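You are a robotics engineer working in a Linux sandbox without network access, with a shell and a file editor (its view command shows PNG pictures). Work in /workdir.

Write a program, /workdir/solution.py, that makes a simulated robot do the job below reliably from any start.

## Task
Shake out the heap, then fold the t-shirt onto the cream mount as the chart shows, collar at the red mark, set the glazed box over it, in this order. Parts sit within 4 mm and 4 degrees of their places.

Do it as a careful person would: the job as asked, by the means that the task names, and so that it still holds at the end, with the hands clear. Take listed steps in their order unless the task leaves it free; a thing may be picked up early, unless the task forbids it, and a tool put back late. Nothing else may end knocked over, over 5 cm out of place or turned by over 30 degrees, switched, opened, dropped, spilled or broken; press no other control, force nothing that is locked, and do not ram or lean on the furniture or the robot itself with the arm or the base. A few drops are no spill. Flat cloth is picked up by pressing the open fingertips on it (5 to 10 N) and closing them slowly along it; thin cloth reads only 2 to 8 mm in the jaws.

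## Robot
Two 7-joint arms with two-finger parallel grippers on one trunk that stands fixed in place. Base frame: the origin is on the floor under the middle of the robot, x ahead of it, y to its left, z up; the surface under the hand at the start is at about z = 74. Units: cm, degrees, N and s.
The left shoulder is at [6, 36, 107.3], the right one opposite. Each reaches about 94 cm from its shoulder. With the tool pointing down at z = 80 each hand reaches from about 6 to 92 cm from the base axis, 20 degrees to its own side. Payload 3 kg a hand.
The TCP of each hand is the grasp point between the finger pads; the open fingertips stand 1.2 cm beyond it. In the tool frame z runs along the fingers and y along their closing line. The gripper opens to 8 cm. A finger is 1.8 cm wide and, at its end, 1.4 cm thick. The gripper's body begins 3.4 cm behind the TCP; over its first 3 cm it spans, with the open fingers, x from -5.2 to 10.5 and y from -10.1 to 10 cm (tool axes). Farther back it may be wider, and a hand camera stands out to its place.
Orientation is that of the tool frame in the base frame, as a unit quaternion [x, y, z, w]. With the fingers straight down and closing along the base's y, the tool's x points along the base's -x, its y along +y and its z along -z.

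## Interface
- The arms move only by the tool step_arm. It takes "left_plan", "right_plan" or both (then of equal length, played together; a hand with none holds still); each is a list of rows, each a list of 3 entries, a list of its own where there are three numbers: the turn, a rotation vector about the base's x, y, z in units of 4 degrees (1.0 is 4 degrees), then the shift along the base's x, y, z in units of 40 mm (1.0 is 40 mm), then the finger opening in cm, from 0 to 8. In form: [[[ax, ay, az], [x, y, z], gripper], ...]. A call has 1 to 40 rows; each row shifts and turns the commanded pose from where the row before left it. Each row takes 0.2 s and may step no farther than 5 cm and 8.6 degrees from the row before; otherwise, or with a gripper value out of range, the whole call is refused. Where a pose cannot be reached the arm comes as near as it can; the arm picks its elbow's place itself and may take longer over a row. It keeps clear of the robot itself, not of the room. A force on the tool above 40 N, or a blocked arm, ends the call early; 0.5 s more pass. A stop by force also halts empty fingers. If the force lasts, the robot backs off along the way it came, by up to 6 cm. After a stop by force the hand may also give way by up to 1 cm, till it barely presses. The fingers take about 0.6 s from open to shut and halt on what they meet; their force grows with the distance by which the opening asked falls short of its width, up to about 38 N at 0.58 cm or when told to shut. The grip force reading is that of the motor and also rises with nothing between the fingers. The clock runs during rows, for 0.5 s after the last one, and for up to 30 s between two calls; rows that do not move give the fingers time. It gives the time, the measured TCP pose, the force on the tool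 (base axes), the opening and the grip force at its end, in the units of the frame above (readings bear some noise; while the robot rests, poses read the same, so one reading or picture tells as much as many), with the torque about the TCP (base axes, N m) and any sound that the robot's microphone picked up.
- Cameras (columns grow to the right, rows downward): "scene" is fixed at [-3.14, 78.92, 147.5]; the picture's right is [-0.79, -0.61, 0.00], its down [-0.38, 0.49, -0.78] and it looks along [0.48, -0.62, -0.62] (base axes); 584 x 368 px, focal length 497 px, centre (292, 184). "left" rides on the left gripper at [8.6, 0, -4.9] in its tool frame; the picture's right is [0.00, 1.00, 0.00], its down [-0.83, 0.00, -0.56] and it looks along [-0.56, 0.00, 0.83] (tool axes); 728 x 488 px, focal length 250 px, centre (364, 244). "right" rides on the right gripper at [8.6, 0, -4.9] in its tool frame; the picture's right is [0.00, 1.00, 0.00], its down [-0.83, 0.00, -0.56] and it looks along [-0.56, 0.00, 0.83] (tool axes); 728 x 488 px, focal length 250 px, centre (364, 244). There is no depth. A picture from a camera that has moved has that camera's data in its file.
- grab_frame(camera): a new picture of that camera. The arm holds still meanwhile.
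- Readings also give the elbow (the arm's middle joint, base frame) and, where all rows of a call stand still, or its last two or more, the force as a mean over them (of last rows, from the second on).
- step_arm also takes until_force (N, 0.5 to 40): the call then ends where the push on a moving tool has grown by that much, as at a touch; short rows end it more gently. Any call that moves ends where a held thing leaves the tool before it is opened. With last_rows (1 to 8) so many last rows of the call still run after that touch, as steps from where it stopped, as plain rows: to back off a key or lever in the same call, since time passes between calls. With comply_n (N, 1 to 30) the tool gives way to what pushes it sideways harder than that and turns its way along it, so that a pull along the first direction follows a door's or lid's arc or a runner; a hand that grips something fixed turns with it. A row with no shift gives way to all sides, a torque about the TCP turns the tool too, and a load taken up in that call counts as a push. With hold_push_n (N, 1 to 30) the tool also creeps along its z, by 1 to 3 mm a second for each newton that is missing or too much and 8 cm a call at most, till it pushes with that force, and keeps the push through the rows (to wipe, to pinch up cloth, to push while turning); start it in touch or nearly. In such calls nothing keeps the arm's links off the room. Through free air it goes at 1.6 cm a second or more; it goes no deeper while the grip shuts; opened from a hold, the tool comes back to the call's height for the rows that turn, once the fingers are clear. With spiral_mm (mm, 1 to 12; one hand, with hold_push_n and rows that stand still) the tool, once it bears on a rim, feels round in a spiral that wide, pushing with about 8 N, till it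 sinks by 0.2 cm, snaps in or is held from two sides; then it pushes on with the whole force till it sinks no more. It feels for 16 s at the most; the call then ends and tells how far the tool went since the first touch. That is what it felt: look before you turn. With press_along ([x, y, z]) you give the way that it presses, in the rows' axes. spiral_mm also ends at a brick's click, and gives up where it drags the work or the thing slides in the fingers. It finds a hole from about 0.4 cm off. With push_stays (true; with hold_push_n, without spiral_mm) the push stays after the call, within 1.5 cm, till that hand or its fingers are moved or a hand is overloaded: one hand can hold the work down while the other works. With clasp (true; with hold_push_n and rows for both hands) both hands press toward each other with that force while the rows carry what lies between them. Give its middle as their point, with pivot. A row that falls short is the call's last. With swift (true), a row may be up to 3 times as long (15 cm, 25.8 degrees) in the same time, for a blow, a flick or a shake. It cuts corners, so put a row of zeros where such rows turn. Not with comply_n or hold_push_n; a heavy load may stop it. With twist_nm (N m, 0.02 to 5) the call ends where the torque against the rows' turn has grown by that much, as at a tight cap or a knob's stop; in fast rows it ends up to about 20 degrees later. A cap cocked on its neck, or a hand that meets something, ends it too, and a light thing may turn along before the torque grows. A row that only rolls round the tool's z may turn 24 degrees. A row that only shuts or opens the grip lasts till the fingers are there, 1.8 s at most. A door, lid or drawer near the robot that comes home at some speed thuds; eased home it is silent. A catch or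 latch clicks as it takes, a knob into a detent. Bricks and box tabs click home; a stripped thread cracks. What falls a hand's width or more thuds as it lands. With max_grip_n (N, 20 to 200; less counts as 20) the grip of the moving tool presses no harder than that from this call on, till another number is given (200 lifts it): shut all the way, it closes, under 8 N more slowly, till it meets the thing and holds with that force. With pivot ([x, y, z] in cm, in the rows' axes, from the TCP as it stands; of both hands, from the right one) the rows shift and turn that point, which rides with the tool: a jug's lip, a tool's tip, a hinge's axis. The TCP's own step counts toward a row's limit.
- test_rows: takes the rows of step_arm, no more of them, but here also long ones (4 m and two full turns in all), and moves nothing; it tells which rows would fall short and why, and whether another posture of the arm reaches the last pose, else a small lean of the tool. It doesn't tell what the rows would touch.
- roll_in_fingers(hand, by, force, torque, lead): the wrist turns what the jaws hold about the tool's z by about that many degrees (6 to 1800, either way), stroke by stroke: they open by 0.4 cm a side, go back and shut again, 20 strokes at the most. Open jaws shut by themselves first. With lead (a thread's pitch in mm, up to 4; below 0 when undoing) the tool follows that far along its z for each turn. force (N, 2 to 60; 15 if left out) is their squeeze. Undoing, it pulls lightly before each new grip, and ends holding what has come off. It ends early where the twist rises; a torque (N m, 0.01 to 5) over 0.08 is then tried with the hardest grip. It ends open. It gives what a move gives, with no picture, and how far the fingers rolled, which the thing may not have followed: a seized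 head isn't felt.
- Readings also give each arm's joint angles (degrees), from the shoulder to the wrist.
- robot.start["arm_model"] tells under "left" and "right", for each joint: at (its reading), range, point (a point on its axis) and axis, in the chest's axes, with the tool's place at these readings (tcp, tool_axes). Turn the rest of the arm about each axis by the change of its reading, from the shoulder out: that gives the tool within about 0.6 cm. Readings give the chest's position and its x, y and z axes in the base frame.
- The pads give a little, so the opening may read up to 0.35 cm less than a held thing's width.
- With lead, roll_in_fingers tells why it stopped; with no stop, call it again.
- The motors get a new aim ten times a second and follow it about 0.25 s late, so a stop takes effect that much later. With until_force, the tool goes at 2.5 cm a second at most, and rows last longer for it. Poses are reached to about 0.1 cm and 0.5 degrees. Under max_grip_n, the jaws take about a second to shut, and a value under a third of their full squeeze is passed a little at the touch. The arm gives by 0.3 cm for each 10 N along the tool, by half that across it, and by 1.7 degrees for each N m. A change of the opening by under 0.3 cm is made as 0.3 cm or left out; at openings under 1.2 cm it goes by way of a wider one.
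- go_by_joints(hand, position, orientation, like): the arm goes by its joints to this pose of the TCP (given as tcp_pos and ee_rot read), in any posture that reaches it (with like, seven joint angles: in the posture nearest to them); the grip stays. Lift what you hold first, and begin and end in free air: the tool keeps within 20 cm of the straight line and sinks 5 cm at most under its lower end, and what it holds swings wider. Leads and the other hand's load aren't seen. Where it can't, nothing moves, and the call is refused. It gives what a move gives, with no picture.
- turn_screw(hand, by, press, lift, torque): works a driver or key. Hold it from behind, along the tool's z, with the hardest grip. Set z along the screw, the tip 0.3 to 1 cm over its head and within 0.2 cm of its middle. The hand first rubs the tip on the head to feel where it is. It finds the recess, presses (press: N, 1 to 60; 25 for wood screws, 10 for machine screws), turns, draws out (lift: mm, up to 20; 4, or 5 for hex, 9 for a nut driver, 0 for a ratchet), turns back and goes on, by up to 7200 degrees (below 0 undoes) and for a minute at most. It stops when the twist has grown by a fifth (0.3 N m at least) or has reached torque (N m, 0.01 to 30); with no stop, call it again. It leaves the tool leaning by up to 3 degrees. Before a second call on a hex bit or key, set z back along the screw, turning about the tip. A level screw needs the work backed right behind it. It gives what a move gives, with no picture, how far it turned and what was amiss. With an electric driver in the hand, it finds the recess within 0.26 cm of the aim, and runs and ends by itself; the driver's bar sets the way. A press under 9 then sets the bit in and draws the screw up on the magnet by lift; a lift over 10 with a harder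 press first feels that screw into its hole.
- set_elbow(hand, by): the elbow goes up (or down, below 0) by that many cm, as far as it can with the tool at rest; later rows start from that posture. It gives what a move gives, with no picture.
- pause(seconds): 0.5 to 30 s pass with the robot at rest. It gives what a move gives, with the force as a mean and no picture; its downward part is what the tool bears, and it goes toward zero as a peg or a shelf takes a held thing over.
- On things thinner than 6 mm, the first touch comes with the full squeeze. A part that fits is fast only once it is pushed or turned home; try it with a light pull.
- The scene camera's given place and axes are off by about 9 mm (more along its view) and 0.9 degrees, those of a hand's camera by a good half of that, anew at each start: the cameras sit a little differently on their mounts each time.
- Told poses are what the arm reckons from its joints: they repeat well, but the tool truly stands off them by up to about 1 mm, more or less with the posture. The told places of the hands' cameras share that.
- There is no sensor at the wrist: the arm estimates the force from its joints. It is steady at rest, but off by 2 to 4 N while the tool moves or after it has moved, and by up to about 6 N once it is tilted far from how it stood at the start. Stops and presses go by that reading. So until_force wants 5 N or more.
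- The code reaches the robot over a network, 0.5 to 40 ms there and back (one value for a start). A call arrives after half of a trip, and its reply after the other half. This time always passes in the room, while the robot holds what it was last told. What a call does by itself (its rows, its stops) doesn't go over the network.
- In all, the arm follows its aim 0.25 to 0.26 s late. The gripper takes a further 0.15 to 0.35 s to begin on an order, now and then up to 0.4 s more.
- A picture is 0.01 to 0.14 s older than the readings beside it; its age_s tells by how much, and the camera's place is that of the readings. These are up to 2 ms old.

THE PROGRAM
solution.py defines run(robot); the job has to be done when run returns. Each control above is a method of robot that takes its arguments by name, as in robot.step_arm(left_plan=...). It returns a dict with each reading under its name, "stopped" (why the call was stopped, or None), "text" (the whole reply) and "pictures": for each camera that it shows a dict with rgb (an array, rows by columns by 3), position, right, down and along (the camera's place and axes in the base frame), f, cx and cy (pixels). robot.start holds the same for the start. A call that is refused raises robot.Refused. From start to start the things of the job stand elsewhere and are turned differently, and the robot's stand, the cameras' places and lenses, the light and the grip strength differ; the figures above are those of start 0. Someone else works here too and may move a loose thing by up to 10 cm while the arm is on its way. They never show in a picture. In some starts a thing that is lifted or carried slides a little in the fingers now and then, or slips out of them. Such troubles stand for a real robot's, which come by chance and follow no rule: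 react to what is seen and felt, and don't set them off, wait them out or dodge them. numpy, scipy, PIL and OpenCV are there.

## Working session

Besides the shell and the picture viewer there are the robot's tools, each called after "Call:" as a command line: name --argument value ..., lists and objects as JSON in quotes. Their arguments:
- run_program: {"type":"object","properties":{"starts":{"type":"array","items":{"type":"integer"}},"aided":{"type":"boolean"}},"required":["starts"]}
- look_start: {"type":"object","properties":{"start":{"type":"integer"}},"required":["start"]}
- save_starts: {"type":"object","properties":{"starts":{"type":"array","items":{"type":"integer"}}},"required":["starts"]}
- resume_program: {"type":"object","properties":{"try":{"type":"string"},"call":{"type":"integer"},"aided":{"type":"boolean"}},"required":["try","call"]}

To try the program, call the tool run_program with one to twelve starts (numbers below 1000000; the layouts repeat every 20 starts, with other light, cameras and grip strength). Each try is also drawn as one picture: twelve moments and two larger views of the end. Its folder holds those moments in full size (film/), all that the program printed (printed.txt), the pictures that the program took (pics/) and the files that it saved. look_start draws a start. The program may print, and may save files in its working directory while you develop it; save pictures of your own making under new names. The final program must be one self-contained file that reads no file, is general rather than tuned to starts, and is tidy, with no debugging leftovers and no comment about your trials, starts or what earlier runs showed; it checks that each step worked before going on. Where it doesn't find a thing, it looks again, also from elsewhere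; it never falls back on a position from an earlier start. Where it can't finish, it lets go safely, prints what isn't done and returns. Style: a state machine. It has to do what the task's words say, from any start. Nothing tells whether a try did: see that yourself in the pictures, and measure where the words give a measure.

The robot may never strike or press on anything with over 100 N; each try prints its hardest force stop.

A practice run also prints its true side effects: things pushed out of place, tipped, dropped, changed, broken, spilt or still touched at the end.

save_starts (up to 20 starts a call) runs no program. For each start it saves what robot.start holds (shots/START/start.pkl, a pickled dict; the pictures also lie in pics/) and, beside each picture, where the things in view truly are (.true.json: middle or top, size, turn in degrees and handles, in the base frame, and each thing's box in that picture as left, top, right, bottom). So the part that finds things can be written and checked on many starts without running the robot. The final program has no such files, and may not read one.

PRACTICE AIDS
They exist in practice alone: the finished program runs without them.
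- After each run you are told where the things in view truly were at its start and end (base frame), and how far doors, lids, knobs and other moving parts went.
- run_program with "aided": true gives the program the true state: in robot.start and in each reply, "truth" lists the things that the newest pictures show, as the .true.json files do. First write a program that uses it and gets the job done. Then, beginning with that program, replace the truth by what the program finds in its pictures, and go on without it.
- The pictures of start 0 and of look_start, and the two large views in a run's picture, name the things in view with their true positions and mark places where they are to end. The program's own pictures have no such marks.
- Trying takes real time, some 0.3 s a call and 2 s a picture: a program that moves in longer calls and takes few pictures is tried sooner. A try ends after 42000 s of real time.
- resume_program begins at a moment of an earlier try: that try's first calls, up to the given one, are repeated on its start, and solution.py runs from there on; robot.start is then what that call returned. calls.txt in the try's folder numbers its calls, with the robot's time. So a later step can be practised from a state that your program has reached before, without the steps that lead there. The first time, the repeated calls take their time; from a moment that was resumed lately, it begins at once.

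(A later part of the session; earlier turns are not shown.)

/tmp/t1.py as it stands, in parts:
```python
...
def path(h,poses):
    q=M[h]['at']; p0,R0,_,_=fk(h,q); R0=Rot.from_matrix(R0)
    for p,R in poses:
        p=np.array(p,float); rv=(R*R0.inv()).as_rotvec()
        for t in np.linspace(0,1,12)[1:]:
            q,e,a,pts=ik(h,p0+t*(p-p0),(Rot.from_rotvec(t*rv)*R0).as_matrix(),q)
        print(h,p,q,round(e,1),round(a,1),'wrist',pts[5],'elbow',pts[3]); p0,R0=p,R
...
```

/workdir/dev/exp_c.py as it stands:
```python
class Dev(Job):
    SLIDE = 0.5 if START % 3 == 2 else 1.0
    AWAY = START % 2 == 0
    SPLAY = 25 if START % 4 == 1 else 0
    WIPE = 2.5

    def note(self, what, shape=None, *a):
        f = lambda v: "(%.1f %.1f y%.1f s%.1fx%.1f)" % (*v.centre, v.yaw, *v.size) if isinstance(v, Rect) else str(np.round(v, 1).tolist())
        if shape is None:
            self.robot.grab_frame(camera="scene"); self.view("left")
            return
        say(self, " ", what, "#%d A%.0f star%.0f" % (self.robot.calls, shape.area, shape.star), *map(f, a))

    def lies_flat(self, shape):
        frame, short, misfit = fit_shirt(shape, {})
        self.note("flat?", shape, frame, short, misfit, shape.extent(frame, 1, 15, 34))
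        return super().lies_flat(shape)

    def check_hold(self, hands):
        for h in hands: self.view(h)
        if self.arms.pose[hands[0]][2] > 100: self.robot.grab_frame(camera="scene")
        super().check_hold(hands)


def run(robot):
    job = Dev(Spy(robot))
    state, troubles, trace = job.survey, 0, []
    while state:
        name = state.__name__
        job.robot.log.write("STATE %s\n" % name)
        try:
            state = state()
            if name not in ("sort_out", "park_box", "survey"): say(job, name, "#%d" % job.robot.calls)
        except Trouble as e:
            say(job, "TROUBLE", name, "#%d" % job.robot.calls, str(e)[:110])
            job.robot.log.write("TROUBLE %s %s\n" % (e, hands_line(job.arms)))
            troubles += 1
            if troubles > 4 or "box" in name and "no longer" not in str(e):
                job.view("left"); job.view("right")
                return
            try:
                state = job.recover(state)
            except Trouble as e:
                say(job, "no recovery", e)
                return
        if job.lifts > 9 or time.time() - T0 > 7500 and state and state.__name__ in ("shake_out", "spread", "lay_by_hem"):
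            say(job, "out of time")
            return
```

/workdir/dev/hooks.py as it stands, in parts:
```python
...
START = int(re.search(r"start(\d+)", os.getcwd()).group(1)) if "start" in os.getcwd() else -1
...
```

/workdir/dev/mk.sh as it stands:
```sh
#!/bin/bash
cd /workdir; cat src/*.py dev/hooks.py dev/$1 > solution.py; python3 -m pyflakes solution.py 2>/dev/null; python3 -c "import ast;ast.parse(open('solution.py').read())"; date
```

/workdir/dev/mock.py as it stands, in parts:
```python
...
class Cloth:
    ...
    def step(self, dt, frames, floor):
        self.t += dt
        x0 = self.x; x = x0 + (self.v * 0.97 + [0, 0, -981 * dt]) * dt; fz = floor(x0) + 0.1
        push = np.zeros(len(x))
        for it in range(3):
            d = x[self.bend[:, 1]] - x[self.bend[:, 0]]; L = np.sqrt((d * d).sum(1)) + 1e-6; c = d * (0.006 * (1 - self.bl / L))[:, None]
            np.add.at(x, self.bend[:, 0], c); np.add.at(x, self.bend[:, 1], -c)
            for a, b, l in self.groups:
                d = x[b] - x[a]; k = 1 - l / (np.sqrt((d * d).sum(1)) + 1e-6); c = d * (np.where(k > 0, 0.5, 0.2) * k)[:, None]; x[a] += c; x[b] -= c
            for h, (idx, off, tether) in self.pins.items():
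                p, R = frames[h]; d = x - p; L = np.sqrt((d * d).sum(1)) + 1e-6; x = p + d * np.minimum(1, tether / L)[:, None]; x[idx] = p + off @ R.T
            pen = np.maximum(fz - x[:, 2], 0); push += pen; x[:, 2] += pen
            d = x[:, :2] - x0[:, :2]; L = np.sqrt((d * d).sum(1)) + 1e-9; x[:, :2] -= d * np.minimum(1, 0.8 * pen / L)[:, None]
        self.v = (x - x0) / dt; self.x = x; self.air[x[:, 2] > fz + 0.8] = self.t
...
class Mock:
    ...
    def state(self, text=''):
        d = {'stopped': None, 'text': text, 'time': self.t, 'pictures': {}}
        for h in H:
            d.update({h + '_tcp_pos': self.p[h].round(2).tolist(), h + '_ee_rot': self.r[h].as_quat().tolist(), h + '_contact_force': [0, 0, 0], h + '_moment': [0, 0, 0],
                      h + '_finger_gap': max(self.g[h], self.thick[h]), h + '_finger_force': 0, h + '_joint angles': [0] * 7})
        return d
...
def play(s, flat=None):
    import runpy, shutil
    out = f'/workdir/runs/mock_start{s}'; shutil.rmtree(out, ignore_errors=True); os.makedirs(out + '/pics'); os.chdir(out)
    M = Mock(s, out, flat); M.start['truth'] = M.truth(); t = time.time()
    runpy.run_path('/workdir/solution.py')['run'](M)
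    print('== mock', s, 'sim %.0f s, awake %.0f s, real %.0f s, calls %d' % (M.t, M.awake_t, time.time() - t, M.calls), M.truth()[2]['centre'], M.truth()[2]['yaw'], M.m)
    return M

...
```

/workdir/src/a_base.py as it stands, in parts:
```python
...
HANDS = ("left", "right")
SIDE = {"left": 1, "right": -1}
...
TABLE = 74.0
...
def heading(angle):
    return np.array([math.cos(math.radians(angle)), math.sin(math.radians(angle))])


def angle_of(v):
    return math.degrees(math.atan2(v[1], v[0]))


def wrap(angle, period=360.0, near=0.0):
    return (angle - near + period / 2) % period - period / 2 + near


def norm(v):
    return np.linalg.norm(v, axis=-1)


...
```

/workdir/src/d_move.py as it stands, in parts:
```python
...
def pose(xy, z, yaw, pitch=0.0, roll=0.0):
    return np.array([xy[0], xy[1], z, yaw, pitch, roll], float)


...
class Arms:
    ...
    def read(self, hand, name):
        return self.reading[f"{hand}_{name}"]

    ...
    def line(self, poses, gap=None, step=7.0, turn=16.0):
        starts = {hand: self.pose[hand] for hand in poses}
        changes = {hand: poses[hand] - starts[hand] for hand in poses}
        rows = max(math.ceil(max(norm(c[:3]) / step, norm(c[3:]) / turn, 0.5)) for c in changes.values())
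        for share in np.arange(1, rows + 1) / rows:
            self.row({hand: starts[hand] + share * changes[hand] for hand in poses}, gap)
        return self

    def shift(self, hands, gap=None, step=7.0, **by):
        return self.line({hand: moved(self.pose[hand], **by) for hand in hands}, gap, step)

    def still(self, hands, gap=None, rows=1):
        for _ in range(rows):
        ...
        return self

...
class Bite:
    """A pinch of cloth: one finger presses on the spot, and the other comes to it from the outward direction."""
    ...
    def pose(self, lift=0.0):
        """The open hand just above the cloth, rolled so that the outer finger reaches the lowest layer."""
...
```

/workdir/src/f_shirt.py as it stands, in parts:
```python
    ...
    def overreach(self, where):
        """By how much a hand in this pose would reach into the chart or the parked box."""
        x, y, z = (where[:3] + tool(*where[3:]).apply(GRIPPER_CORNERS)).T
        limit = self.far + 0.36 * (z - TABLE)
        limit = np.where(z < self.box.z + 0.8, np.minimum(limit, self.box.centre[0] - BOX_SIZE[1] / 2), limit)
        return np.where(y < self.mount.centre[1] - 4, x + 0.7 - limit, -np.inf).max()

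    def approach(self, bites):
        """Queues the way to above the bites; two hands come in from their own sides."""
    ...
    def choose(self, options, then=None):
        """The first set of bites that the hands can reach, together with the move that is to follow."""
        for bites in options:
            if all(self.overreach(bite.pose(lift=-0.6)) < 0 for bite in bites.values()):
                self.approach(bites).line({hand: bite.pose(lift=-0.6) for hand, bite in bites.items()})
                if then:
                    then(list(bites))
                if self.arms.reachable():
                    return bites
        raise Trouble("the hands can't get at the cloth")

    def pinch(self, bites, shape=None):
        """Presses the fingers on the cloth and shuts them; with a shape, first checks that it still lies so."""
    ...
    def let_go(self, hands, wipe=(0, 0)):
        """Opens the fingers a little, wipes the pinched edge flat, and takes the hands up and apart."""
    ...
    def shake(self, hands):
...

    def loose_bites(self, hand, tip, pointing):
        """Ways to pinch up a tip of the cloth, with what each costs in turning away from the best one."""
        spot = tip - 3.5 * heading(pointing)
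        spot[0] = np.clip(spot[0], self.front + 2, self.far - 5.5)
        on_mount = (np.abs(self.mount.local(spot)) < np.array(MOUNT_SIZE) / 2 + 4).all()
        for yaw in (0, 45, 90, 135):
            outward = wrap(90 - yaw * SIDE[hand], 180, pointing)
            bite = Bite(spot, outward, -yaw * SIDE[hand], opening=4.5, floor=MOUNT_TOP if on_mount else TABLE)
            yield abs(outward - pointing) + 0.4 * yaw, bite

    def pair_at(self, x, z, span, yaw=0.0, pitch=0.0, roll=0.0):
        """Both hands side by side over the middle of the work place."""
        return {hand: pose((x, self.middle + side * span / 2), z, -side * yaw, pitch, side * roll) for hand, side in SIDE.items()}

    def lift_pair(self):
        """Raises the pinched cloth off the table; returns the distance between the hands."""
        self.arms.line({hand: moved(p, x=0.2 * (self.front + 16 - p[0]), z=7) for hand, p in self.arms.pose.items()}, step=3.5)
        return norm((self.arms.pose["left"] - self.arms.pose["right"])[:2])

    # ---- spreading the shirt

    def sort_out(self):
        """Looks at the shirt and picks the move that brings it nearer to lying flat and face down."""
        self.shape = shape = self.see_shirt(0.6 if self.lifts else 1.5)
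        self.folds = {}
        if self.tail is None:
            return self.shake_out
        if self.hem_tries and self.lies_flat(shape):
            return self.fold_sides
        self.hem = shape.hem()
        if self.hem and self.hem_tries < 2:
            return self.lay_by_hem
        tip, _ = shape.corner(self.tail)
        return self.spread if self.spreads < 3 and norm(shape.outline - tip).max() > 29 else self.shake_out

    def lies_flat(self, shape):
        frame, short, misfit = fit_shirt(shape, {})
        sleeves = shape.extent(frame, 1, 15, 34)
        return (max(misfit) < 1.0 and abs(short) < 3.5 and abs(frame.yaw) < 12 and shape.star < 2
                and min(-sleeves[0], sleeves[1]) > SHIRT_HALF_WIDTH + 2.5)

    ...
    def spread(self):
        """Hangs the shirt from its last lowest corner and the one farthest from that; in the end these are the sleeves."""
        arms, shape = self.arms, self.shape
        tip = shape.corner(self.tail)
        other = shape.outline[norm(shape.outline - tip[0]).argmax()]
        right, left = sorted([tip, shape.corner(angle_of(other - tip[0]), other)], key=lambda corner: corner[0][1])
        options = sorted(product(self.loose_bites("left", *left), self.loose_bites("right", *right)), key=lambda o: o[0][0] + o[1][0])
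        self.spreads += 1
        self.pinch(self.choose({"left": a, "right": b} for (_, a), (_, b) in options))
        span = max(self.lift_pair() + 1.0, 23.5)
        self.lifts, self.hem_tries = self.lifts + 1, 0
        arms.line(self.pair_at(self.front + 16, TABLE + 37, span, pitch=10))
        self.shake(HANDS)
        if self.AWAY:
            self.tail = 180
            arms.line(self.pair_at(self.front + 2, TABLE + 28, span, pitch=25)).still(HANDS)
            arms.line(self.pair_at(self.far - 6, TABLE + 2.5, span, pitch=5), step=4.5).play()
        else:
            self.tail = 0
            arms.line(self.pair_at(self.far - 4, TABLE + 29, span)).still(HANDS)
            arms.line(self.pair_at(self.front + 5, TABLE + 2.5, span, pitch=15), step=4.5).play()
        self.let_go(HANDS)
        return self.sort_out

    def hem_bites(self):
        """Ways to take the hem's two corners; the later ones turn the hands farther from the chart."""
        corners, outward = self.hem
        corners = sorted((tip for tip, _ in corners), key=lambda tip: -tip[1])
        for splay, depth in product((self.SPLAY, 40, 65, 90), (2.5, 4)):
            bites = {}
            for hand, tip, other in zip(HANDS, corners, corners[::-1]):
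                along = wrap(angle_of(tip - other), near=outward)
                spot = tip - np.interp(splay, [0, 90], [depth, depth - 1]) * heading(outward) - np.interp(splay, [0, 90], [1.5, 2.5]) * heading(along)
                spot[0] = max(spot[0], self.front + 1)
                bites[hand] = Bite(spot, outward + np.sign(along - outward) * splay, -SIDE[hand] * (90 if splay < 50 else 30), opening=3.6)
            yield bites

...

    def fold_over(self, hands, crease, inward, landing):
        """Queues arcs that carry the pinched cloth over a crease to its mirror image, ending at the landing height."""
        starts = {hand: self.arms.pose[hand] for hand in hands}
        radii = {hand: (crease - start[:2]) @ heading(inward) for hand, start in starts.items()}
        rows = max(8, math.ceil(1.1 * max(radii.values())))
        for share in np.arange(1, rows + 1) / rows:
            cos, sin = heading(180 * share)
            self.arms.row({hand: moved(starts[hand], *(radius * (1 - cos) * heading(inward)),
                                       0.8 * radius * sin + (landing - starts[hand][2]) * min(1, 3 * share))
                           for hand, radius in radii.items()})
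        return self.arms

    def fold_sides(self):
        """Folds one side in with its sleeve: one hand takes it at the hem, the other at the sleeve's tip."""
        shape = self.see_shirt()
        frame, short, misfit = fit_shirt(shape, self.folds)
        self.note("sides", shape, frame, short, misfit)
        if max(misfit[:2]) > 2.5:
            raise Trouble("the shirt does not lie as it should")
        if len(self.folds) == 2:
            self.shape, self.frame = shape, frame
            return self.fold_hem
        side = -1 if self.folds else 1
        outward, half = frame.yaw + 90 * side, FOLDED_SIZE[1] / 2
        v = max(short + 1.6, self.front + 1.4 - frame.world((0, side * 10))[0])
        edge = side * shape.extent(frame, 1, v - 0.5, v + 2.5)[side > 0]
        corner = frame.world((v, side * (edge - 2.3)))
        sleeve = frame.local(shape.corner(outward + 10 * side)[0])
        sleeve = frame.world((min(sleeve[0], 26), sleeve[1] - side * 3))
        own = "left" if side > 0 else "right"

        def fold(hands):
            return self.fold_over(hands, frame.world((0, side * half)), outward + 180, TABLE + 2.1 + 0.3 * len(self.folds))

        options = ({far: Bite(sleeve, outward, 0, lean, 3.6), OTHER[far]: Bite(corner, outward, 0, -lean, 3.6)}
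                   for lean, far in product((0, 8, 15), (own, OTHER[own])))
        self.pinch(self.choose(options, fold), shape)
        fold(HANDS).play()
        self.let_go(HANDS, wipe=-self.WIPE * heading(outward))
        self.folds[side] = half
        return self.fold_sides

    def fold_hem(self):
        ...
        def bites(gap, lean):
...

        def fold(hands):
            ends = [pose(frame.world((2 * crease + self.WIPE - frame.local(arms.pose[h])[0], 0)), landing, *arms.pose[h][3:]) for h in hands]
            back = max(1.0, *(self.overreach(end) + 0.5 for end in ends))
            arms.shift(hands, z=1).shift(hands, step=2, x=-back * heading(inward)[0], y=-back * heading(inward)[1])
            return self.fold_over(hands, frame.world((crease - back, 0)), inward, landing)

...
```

View /workdir/pics/t.png

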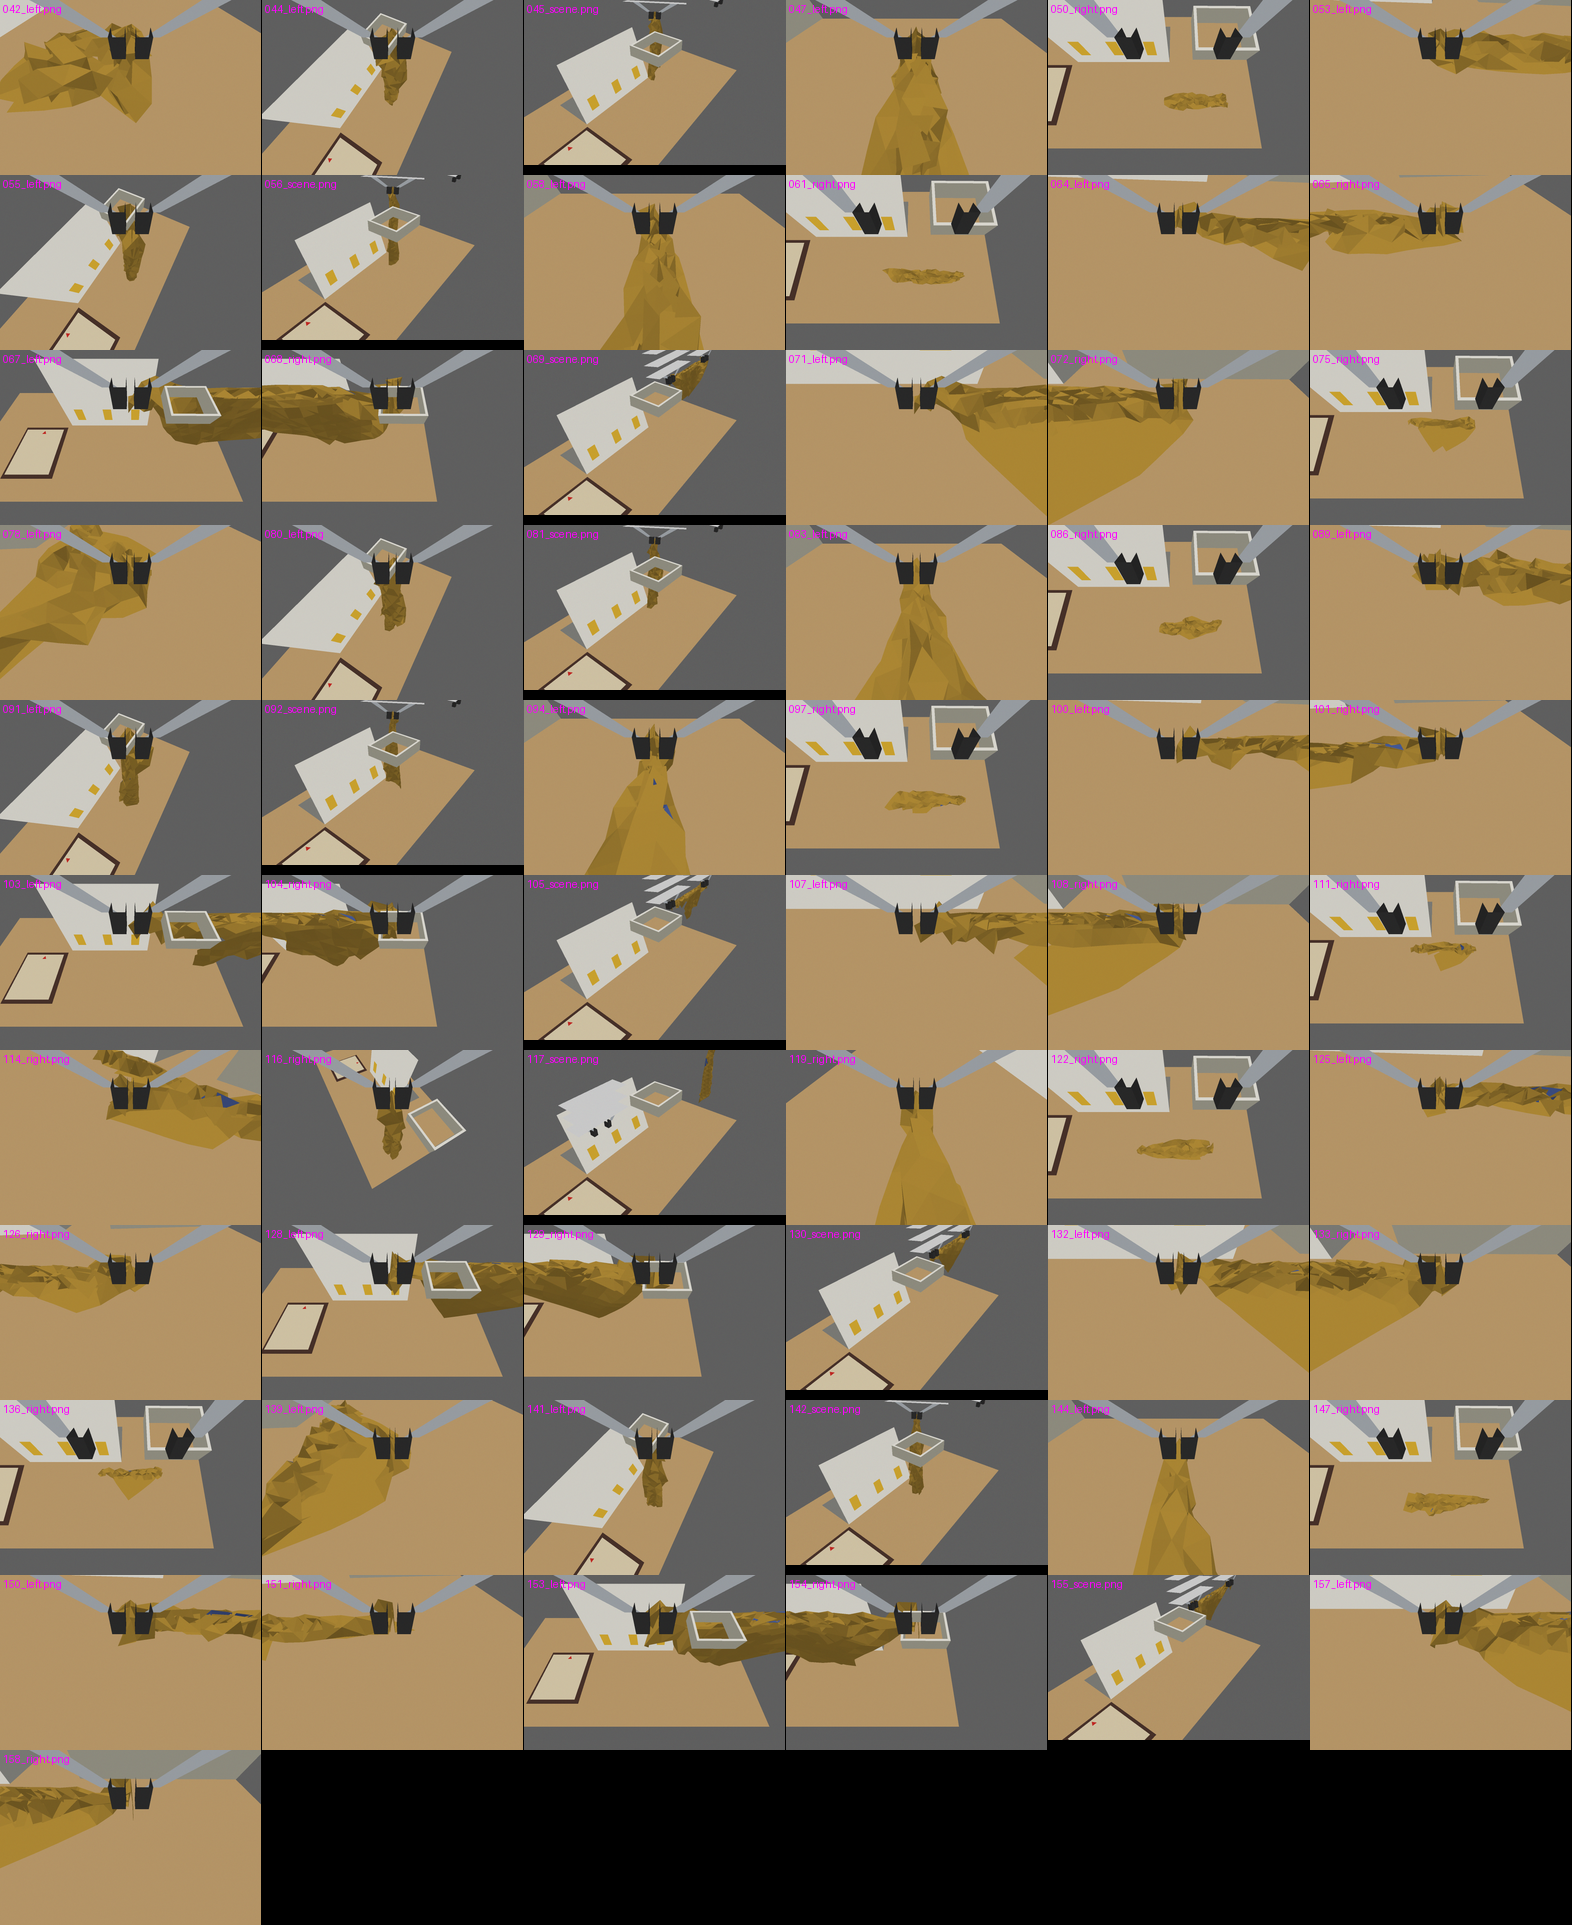

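```bash
cd /workdir; sed -i '/S.ends()/d' dev/see.py; for s in 0 1 2 4 6 8 11 13; do echo -n "$s: "; grep -E "^corner|let go" runs/006_start$s/printed.txt | cut -c1-16 | tr '\n' ' '; ls runs/006_start$s/pics | grep png | sed 's/.png//;s/_scene/s/;s/_left/l/;s/_right/r/' | tail -n +18 | tr '\n' ' '; echo; done
```

```text
0: corner 0 corner 2 t=56.3 let go 031l 034l 035r 037l 039l 042l 043r 044s 046s 050r 052r 055r 
1: corner 3 corner 2 t=59.7 let go 031l 034l 035r 037l 040l 042l 043r 044s 046s 050l 051r 053l 054r 057l 058r 
2: corner 1 corner 3 t=68.7 let go t=85.0 let go t=106.8 let go 032l 033s 035l 038l 039r 041l 044l 046l 047r 048s 050s 054r 056r 059r 061l 062r 063s 065s 069l 070r 072l 073r 076l 077r 079l 080r 081s 083s 086l 087r 090l 091r 093l 094r 
4: corner 3 corner 1 t=63.0 let go t=80.5 let go t=101.5 let go t=116.3 let go 032l 033s 035l 038l 039r 041l 044l 046l 047r 048s 050s 054l 056l 059l 061l 062r 063s 065s 069l 070r 072l 073r 076l 077r 079l 080r 081s 083s 087l 088r 090l 091r 094l 095r 097l 098r 099s 101l 102r 104r 105l 108r 109l 
6: corner 2 corner 3 t=60.7 let go t=85.7 let go 031l 034l 035r 037l 040l 042l 043r 044s 046s 050l 051r 053l 054r 057l 058r 060l 061r 062s 064s 068l 069r 072l 073r 075l 076r 
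8: corner 0 corner 2 t=72.2 let go 032l 035l 036r 038l 041l 043l 044r 045s 047s 051r 053r 056r 
11: corner 1 corner 3 t=70.2 let go 033l 034s 036l 039l 040r 042l 045l 047l 048r 049s 051s 055r 057r 060r 062l 063r 064s 066s 
13: corner 1 corner 3 t=63.8 let go t=80.1 let go t=99.7 let go 032l 033s 035l 038l 039r 041l 044l 046l 047r 048s 050s 054r 056r 059r 061l 062r 063s 065s 069l 070r 072l 073r 076l 077r 079l 080r 081s 083s 087l 088r 090l 091r 094l 095r 
```

```bash
cd /workdir; python3 dev/see.py 4 006_start0:050 006_start2:054,069,086 006_start4:054,069 006_start8:051 006_start11:055 006_start13:054,069,087 006_start1:051 | cut -c1-120
```

```text
006_start0/pics/050_right area 380 star 0.0 whole 1 hem None fit yaw 2.2 short 27.5 mis [5.  7.8 2.6] t 0.05 0.03 0.05
006_start2/pics/054_right area 653 star 9.4 whole 1 hem None fit yaw 4.3 short 7.2 mis [1.2 3.7 1.8] t 0.04 0.03 0.03
006_start2/pics/069_left area 614 star 0.0 whole 1 hem 24.7 fit yaw -19.3 short 8.6 mis [1.1 1.6 0.7] t 0.03 0.03 0.04
006_start2/pics/086_left area 535 star 1.3 whole 0 hem None fit yaw -36.7 short 1.8 mis [1.4 2.3 2.9] t 0.04 0.04 0.03
006_start4/pics/054_left area 543 star 0.0 whole 1 hem None fit yaw -7.0 short 31.8 mis [1.1 4.9 1.1] t 0.03 0.03 0.03
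006_start4/pics/069_left area 634 star 0.0 whole 1 hem 24.1 fit yaw -2.0 short 8.3 mis [1.3 2.9 0.2] t 0.03 0.03 0.04
006_start8/pics/051_right area 537 star 0.0 whole 1 hem None fit yaw -2.4 short 7.6 mis [3.2 2.2 0.7] t 0.03 0.04 0.04
006_start11/pics/055_right area 512 star 0.0 whole 1 hem None fit yaw 9.1 short 31.3 mis [1.3 5.9 0.7] t 0.03 0.03 0.03
006_start13/pics/054_right area 489 star 16.7 whole 1 hem None fit yaw -1.8 short 29.7 mis [3.7 4.1 2.9] t 0.03 0.03 0.0
006_start13/pics/069_left area 577 star 0.0 whole 1 hem 24.4 fit yaw -14.3 short 6.7 mis [1.2 2.2 1.4] t 0.03 0.03 0.04
006_start13/pics/087_left area 819 star 12.8 whole 1 hem 23.9 fit yaw -0.1 short 1.2 mis [0.5 0.5 0.5] t 0.03 0.03 0.02
006_start1/pics/051_right area 445 star 0.0 whole 1 hem None fit yaw 25.5 short 31.4 mis [1.6 9.1 1.5] t 0.04 0.03 0.03
```

View /workdir/pics/t.png

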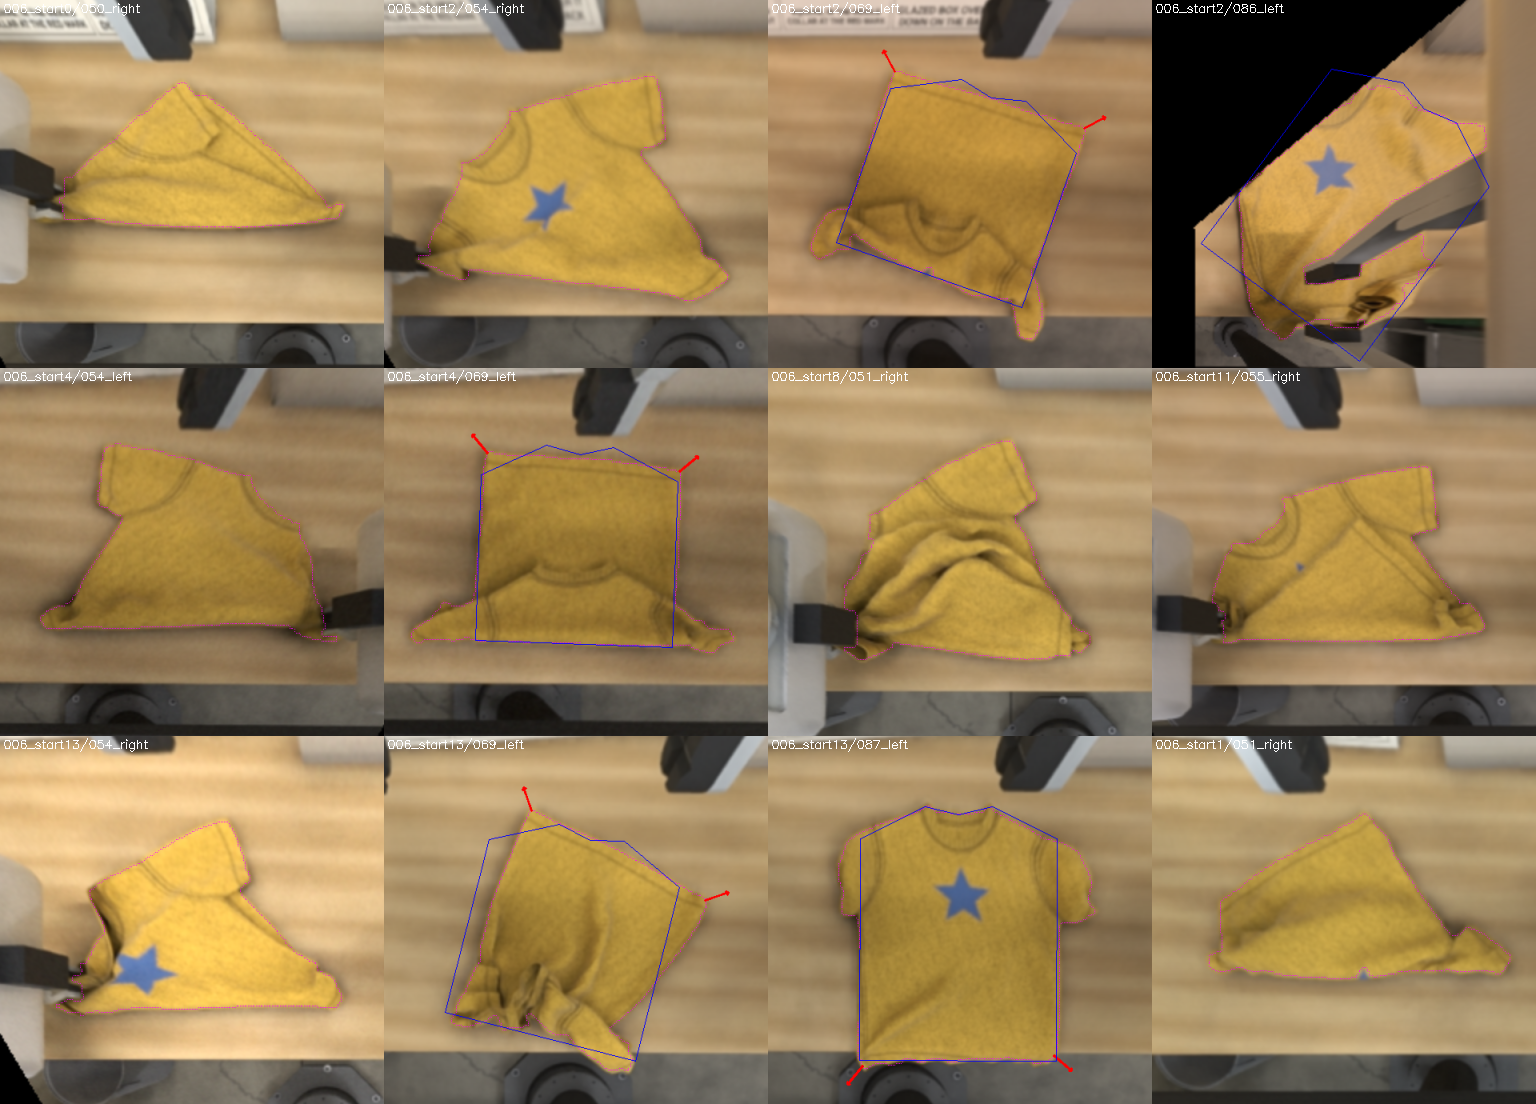

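```bash
cd /workdir; sed -i 's/SHIRT_HALF_WIDTH + 2.5)/SHIRT_HALF_WIDTH + 1.2)/; s/spot = tip - 3.5 \* heading(pointing)/spot = tip - 3.2 * heading(pointing)/; s/.max() > 29 else/.max() > 28.5 else/' src/f_shirt.py
cat > dev/mflat.py <<'E'
"""mflat.py START ANGLE FACE : the mock from a flat shirt"""
import sys; sys.path.insert(0,'/workdir/dev')
from mock import *
import os
def flat(angle, face):
    def f(uv, m):
        p = np.c_[uv[:,1]-16.5, uv[:,0]*face] @ np.array([[math.cos(angle), math.sin(angle)], [-math.sin(angle), math.cos(angle)]])
        return np.c_[p + [m[0]-3.5, m[1]-33], np.full(len(uv), 74.1)]
    return f
os.environ['FLAT']='1'
for a in sys.argv[1:]:
    s,ang,face=a.split(','); play(int(s), flat(math.radians(float(ang)), int(face)))
E
sed -i 's/^    state, troubles, trace = job.survey, 0, \[\]/    state, troubles = job.survey, 0\n    if os.environ.get("FLAT"): job.tail = 0/' dev/exp_c.py
sed -i 's/0.006 \* (1 - self.bl/0.03 * (1 - self.bl/' dev/mock.py
dev/mk.sh exp_c.py; timeout 500 python3 dev/mflat.py 0,0,1 3,0,-1 7,180,1 2>&1 | cut -c1-200
```

```text
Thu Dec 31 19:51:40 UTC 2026
t=61.6 w=4 lay_by_hem #55
t=63.5 w=4   flat? #57 A704 star0 (20.9 0.4 y-0.3 s0.0x0.0) 3.9 [0.2, 0.4, 0.3] [-14.9, 14.1]
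t=82.5 w=6 lay_by_hem #73
t=84.4 w=6   flat? #75 A662 star0 (18.7 -0.0 y-1.2 s0.0x0.0) 5.5 [0.2, 0.6, 0.4] [-13.7, 14.7]
      MOCK 78 hands meet  hands meet [45.  4. 88.] [ 31. -10.  88.]
t=101.5 w=7 spread #88
t=120.5 w=9 spread #103
t=139.5 w=10 spread #118
t=156.1 w=11 shake_out #130
t=172.3 w=13 shake_out #142
t=188.5 w=14 shake_out #154
t=204.7 w=15 shake_out #166
t=220.9 w=16 shake_out #178
t=220.9 w=16 out of time
== mock 0 sim 221 s, awake 89 s, real 17 s, calls 168 [70.58, -18.94, 77.61] 0.0 [44.  58.5 75. ]
t=52.6 w=3 lay_by_hem #42
t=62.6 w=4 flip_hem #48
t=81.8 w=5 lay_by_hem #64
t=83.7 w=6   flat? #66 A563 star0 (17.8 0.5 y2.4 s0.0x0.0) 5.6 [0.7, 1.9, 0.5] [-11.8, 12.3]
t=102.7 w=7 lay_by_hem #82
t=104.6 w=7   flat? #84 A552 star0 (15.5 0.7 y-1.4 s0.0x0.0) 7.7 [0.9, 3.0, 0.8] [-12.5, 14.3]
      MOCK 86 hands meet  hands meet [43.  5. 87.] [ 30. -10.  87.]
t=122.1 w=9 spread #97
t=141.3 w=10 spread #112
t=157.9 w=12 shake_out #124
t=174.1 w=13 shake_out #136
t=190.3 w=14 shake_out #148
t=206.5 w=15 shake_out #160
t=227.4 w=17 lay_by_hem #178
t=227.4 w=17 out of time
== mock 3 sim 227 s, awake 96 s, real 18 s, calls 168 [70.58, -18.98, 77.56] 0.0 [44.  58.5 75. ]
t=42.2 w=2 TROUBLE lay_by_hem #39 the hands can't get at the cloth
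t=44.2 w=2   flat? #42 A795 star0 (24.0 25.4 y0.2 s0.0x0.0) 1.5 [1.4, 3.5, 1.2] [-14.4, 14.8]
      MOCK 44 left hits chart [52.9 36.4 75.3]
      MOCK 44 right hits chart [52.9 14.6 75.3]
      MOCK 44 hands meet  hands meet [53. 35. 75.] [53. 16. 75.]
      MOCK 47 hands meet  hands meet [52. 35. 78.] [52. 16. 78.]
t=59.8 w=4 lay_by_hem #53
t=69.8 w=5 flip_hem #59
t=88.6 w=6 lay_by_hem #75
t=90.5 w=6   flat? #77 A496 star0 (14.7 -0.7 y0.8 s0.0x0.0) 8.8 [1.3, 3.8, 0.4] [-9.2, 15.5]
t=105.6 w=8 shake_out #87
t=124.6 w=9 spread #102
t=141.0 w=10 shake_out #114
t=157.2 w=12 shake_out #126
t=173.4 w=13 shake_out #138
t=189.6 w=14 shake_out #150
t=208.6 w=16 spread #165
t=225.0 w=17 shake_out #177
t=225.0 w=17 out of time
== mock 7 sim 225 s, awake 94 s, real 17 s, calls 167 [70.57, -19.0, 77.61] -180.0 [44.  58.5 75. ]
```

```bash
cd /workdir; python3 - <<'E'
p='/workdir/src/f_shirt.py'; s=open(p).read()
a=s.index('    def lift_pair(self):'); b=s.index('    # ---- spreading')
s=s[:a]+'''    def hang_pair(self, x, z, stretch, yaw, pitch=0.0):
        """Queues the way up to where the cloth hangs between the hands; returns the distance between them."""
        arms = self.arms
        span = norm((arms.pose["left"] - arms.pose["right"])[:2]) + stretch
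        arms.shift(HANDS, step=3.5, z=7).line(self.pair_at(x, z, span, yaw, pitch))
        return span

'''+s[b:]
a=s.index('        self.pinch(self.choose({"left": a, "right": b}'); b=s.index('        self.let_go(HANDS)\n        return self.sort_out')
s=s[:a]+'''
        def hang():
            return self.hang_pair(self.front + 16, TABLE + 37, 1.2, 0, 10)

        self.pinch(self.choose(({"left": a, "right": b} for (_, a), (_, b) in options), hang))
        self.lifts, self.hem_tries, self.tail, span = self.lifts + 1, 0, 180, hang()
        self.shake(HANDS)
        arms.line(self.pair_at(self.front + 2, TABLE + 28, span, pitch=25)).still(HANDS)
        arms.line(self.pair_at(self.far - 6.5, TABLE + 2.5, span, pitch=5), step=4.5).play()
'''+s[b:]
a=s.index('    def hem_bites(self):'); b=s.index('        self.shake(HANDS)\n        arms.line(self.pair_at(far, TABLE + 34')
s=s[:a]+'''    def hem_bites(self, depth):
        corners, outward = self.hem
        corners = sorted((tip for tip, _ in corners), key=lambda tip: -tip[1])
        for hand, tip, other in zip(HANDS, corners, corners[::-1]):
            along = wrap(angle_of(tip - other), near=outward)
            spot = tip - depth * heading(outward) - 1.5 * heading(along)
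            spot[0] = max(spot[0], self.front + 1)
            yield hand, Bite(spot, outward + np.sign(along - outward) * self.SPLAY, -90 * SIDE[hand], opening=depth + 1.2)

    def lay_by_hem(self):
        """Hangs the shirt from its hem, shakes it and lays it toward the robot."""
        arms, far, yaw = self.arms, self.far - 1.5, 90 + self.SPLAY
        self.hem_tries += 1

        def hang():
            return self.hang_pair(far - 4, TABLE + 41, 0.7, yaw)

        self.pinch(self.choose((dict(self.hem_bites(depth)) for depth in (2.5, 4)), hang))
        self.lifts, self.tail, span = self.lifts + 1, 0, hang()
        near = np.clip(far - 33, self.front + 1.5, self.front + 4.5)
'''+s[b:]
s=s.replace('''                self.approach(bites).line({hand: bite.pose(lift=-0.6) for hand, bite in bites.items()})
                if then:
                    then(list(bites))
''','''                self.approach(bites).line({hand: bite.pose(lift=-0.6) for hand, bite in bites.items()})
                self.arms.line({hand: pose(bite.spot, *self.arms.pose[hand][2:]) for hand, bite in bites.items()})
                if then:
                    then()
''')
s=s.replace('x + 0.7 - limit','x + 1.0 - limit')
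s=s.replace('''    def fold_over(self, hands, crease''','''    def fold_over(self, crease''').replace("starts = {hand: self.arms.pose[hand] for hand in hands}\n        radii","starts = dict(self.arms.pose)\n        radii")
s=s.replace("def fold(hands):","def fold():").replace("self.fold_over(hands, ","self.fold_over(").replace("fold(HANDS).play()","fold().play()")
s=s.replace("*arms.pose[h][3:]) for h in hands]","*arms.pose[h][3:]) for h in HANDS]").replace("arms.shift(hands, z=1).shift(hands, step=2, x=-back","arms.shift(HANDS, z=1).shift(HANDS, step=2, x=-back")
s=s.replace("def pair_at(self, x, z, span, yaw=0.0, pitch=0.0, roll=0.0):","def pair_at(self, x, z, span, yaw=0.0, pitch=0.0):").replace("-side * yaw, pitch, side * roll)","-side * yaw, pitch)")
s=s.replace(".max() > 28.5 else",".max() > 28.5 else")
open(p,'w').write(s)
p='/workdir/dev/exp_c.py'; s=open(p).read()
s=s.replace("    AWAY = START % 2 == 0\n","")
s=s.replace('''        name = state.__name__
''','''        if os.environ.get("FLAT") == "2" and state == job.sort_out and not job.lifts: state, job.folds, job.shirt_y, job.lifts = job.fold_sides, {}, job.middle, 1
        name = state.__name__
''')
open(p,'w').write(s)
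p='/workdir/dev/mflat.py'; s=open(p).read()
s=s.replace("[m[0]-3.5, m[1]-33]","[m[0]-3.5, m[1]-33 if os.environ['FLAT']=='1' else max(0,m[1]-65)]").replace("os.environ['FLAT']='1'","os.environ.setdefault('FLAT','1')")
open(p,'w').write(s)
E
dev/mk.sh exp_c.py; FLAT=2 timeout 500 python3 dev/mflat.py 0,0,-1 7,0,-1 8,3,-1 2>&1 | cut -c1-200
```

```text
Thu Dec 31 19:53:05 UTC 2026
t=41.6 w=2   sides #39 A853 star14 (23.9 0.0 y0.0 s0.0x0.0) 0.2 [0.1, 0.4, 0.0]
t=55.5 w=3 fold_sides #51
t=57.4 w=3   sides #53 A548 star0 (24.1 3.9 y-9.5 s0.0x0.0) 1.6 [1.1, 2.1, 1.6]
t=57.4 w=3 TROUBLE fold_sides #59 the hands can't get at the cloth
t=60.2 w=3   sides #62 A548 star0 (24.1 4.0 y-10.4 s0.0x0.0) 1.8 [1.1, 2.2, 1.7]
t=60.2 w=3 TROUBLE fold_sides #68 the hands can't get at the cloth
t=63.0 w=3   sides #71 A548 star0 (24.2 4.2 y-10.9 s0.0x0.0) 1.8 [1.1, 2.2, 1.7]
t=63.0 w=3 TROUBLE fold_sides #77 the hands can't get at the cloth
t=65.8 w=4   sides #80 A548 star0 (24.1 3.9 y-9.5 s0.0x0.0) 1.6 [1.1, 2.1, 1.6]
t=65.8 w=4 TROUBLE fold_sides #86 the hands can't get at the cloth
t=68.6 w=4   sides #89 A548 star0 (24.1 4.2 y-10.8 s0.0x0.0) 1.8 [1.1, 2.2, 1.7]
t=68.6 w=4 TROUBLE fold_sides #95 the hands can't get at the cloth
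== mock 0 sim 69 s, awake 6 s, real 5 s, calls 66 [70.58, -18.94, 77.61] 0.0 [44.  58.5 75. ]
t=41.8 w=2   sides #39 A853 star14 (23.8 0.0 y-0.1 s0.0x0.0) 0.3 [0.2, 0.3, 0.0]
t=55.7 w=3 fold_sides #51
t=57.6 w=3   sides #53 A566 star0 (23.8 3.0 y-7.9 s0.0x0.0) 1.3 [1.0, 2.0, 1.2]
t=57.6 w=3 TROUBLE fold_sides #59 the hands can't get at the cloth
t=60.4 w=3   sides #62 A566 star0 (23.8 2.9 y-6.8 s0.0x0.0) 1.2 [1.0, 2.1, 1.1]
t=60.4 w=3 TROUBLE fold_sides #68 the hands can't get at the cloth
t=63.2 w=4   sides #71 A566 star0 (23.8 3.0 y-7.8 s0.0x0.0) 1.3 [1.0, 1.9, 1.2]
t=63.2 w=4 TROUBLE fold_sides #77 the hands can't get at the cloth
t=66.0 w=4   sides #80 A566 star0 (23.8 3.0 y-7.8 s0.0x0.0) 1.3 [1.0, 2.0, 1.2]
t=66.0 w=4 TROUBLE fold_sides #86 the hands can't get at the cloth
t=68.8 w=4   sides #89 A566 star0 (23.8 3.0 y-7.8 s0.0x0.0) 1.3 [1.0, 2.0, 1.2]
t=68.8 w=4 TROUBLE fold_sides #95 the hands can't get at the cloth
== mock 7 sim 69 s, awake 6 s, real 5 s, calls 66 [70.56, -19.0, 77.61] -180.0 [44.  58.5 75. ]
t=43.6 w=2   sides #39 A855 star14 (33.9 2.7 y3.0 s0.0x0.0) 0.2 [0.1, 0.4, 0.2]
t=57.9 w=3 fold_sides #51
t=59.8 w=3   sides #53 A599 star0 (33.6 3.9 y1.0 s0.0x0.0) 0.7 [0.8, 1.5, 0.6]
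t=74.5 w=4 fold_sides #65
t=76.6 w=4   sides #67 A375 star0 (33.4 1.6 y5.3 s0.0x0.0) 0.4 [0.3, 2.1, 0.8]
t=76.6 w=4 fold_sides #67
t=93.1 w=5 fold_hem #79
t=95.2 w=5   packet #81 A206 star0 (51.8 3.7 y7.0 s14.6x14.3) 1.3
t=114.2 w=7 turn_over #93
t=116.1 w=7   on mount #95 A135 star0 (56.5 68.5 y-7.1 s15.5x9.1) 1.2 [2.5, -0.0]
t=123.8 w=7 centre_shirt #98
t=125.3 w=8   on mount #100 A135 star0 (56.6 68.5 y-7.4 s15.7x9.3) 1.2 [2.6, -0.0]
t=133.0 w=8 centre_shirt #103
t=134.5 w=8   on mount #105 A135 star0 (56.6 68.5 y-7.3 s15.6x9.3) 1.2 [2.6, -0.0]
t=134.5 w=8 centre_shirt #105
t=150.1 w=8 fetch_box #113
t=183.3 w=9 set_box #128
   seated? [54.01 68.57] -0.16 [82.37 81.99 82.3  81.91]
t=186.6 w=9 check_box #134
== mock 8 sim 187 s, awake 31 s, real 10 s, calls 130 [54.0, 68.62, 78.63] 89.9 [54.  68.5 75. ]
```

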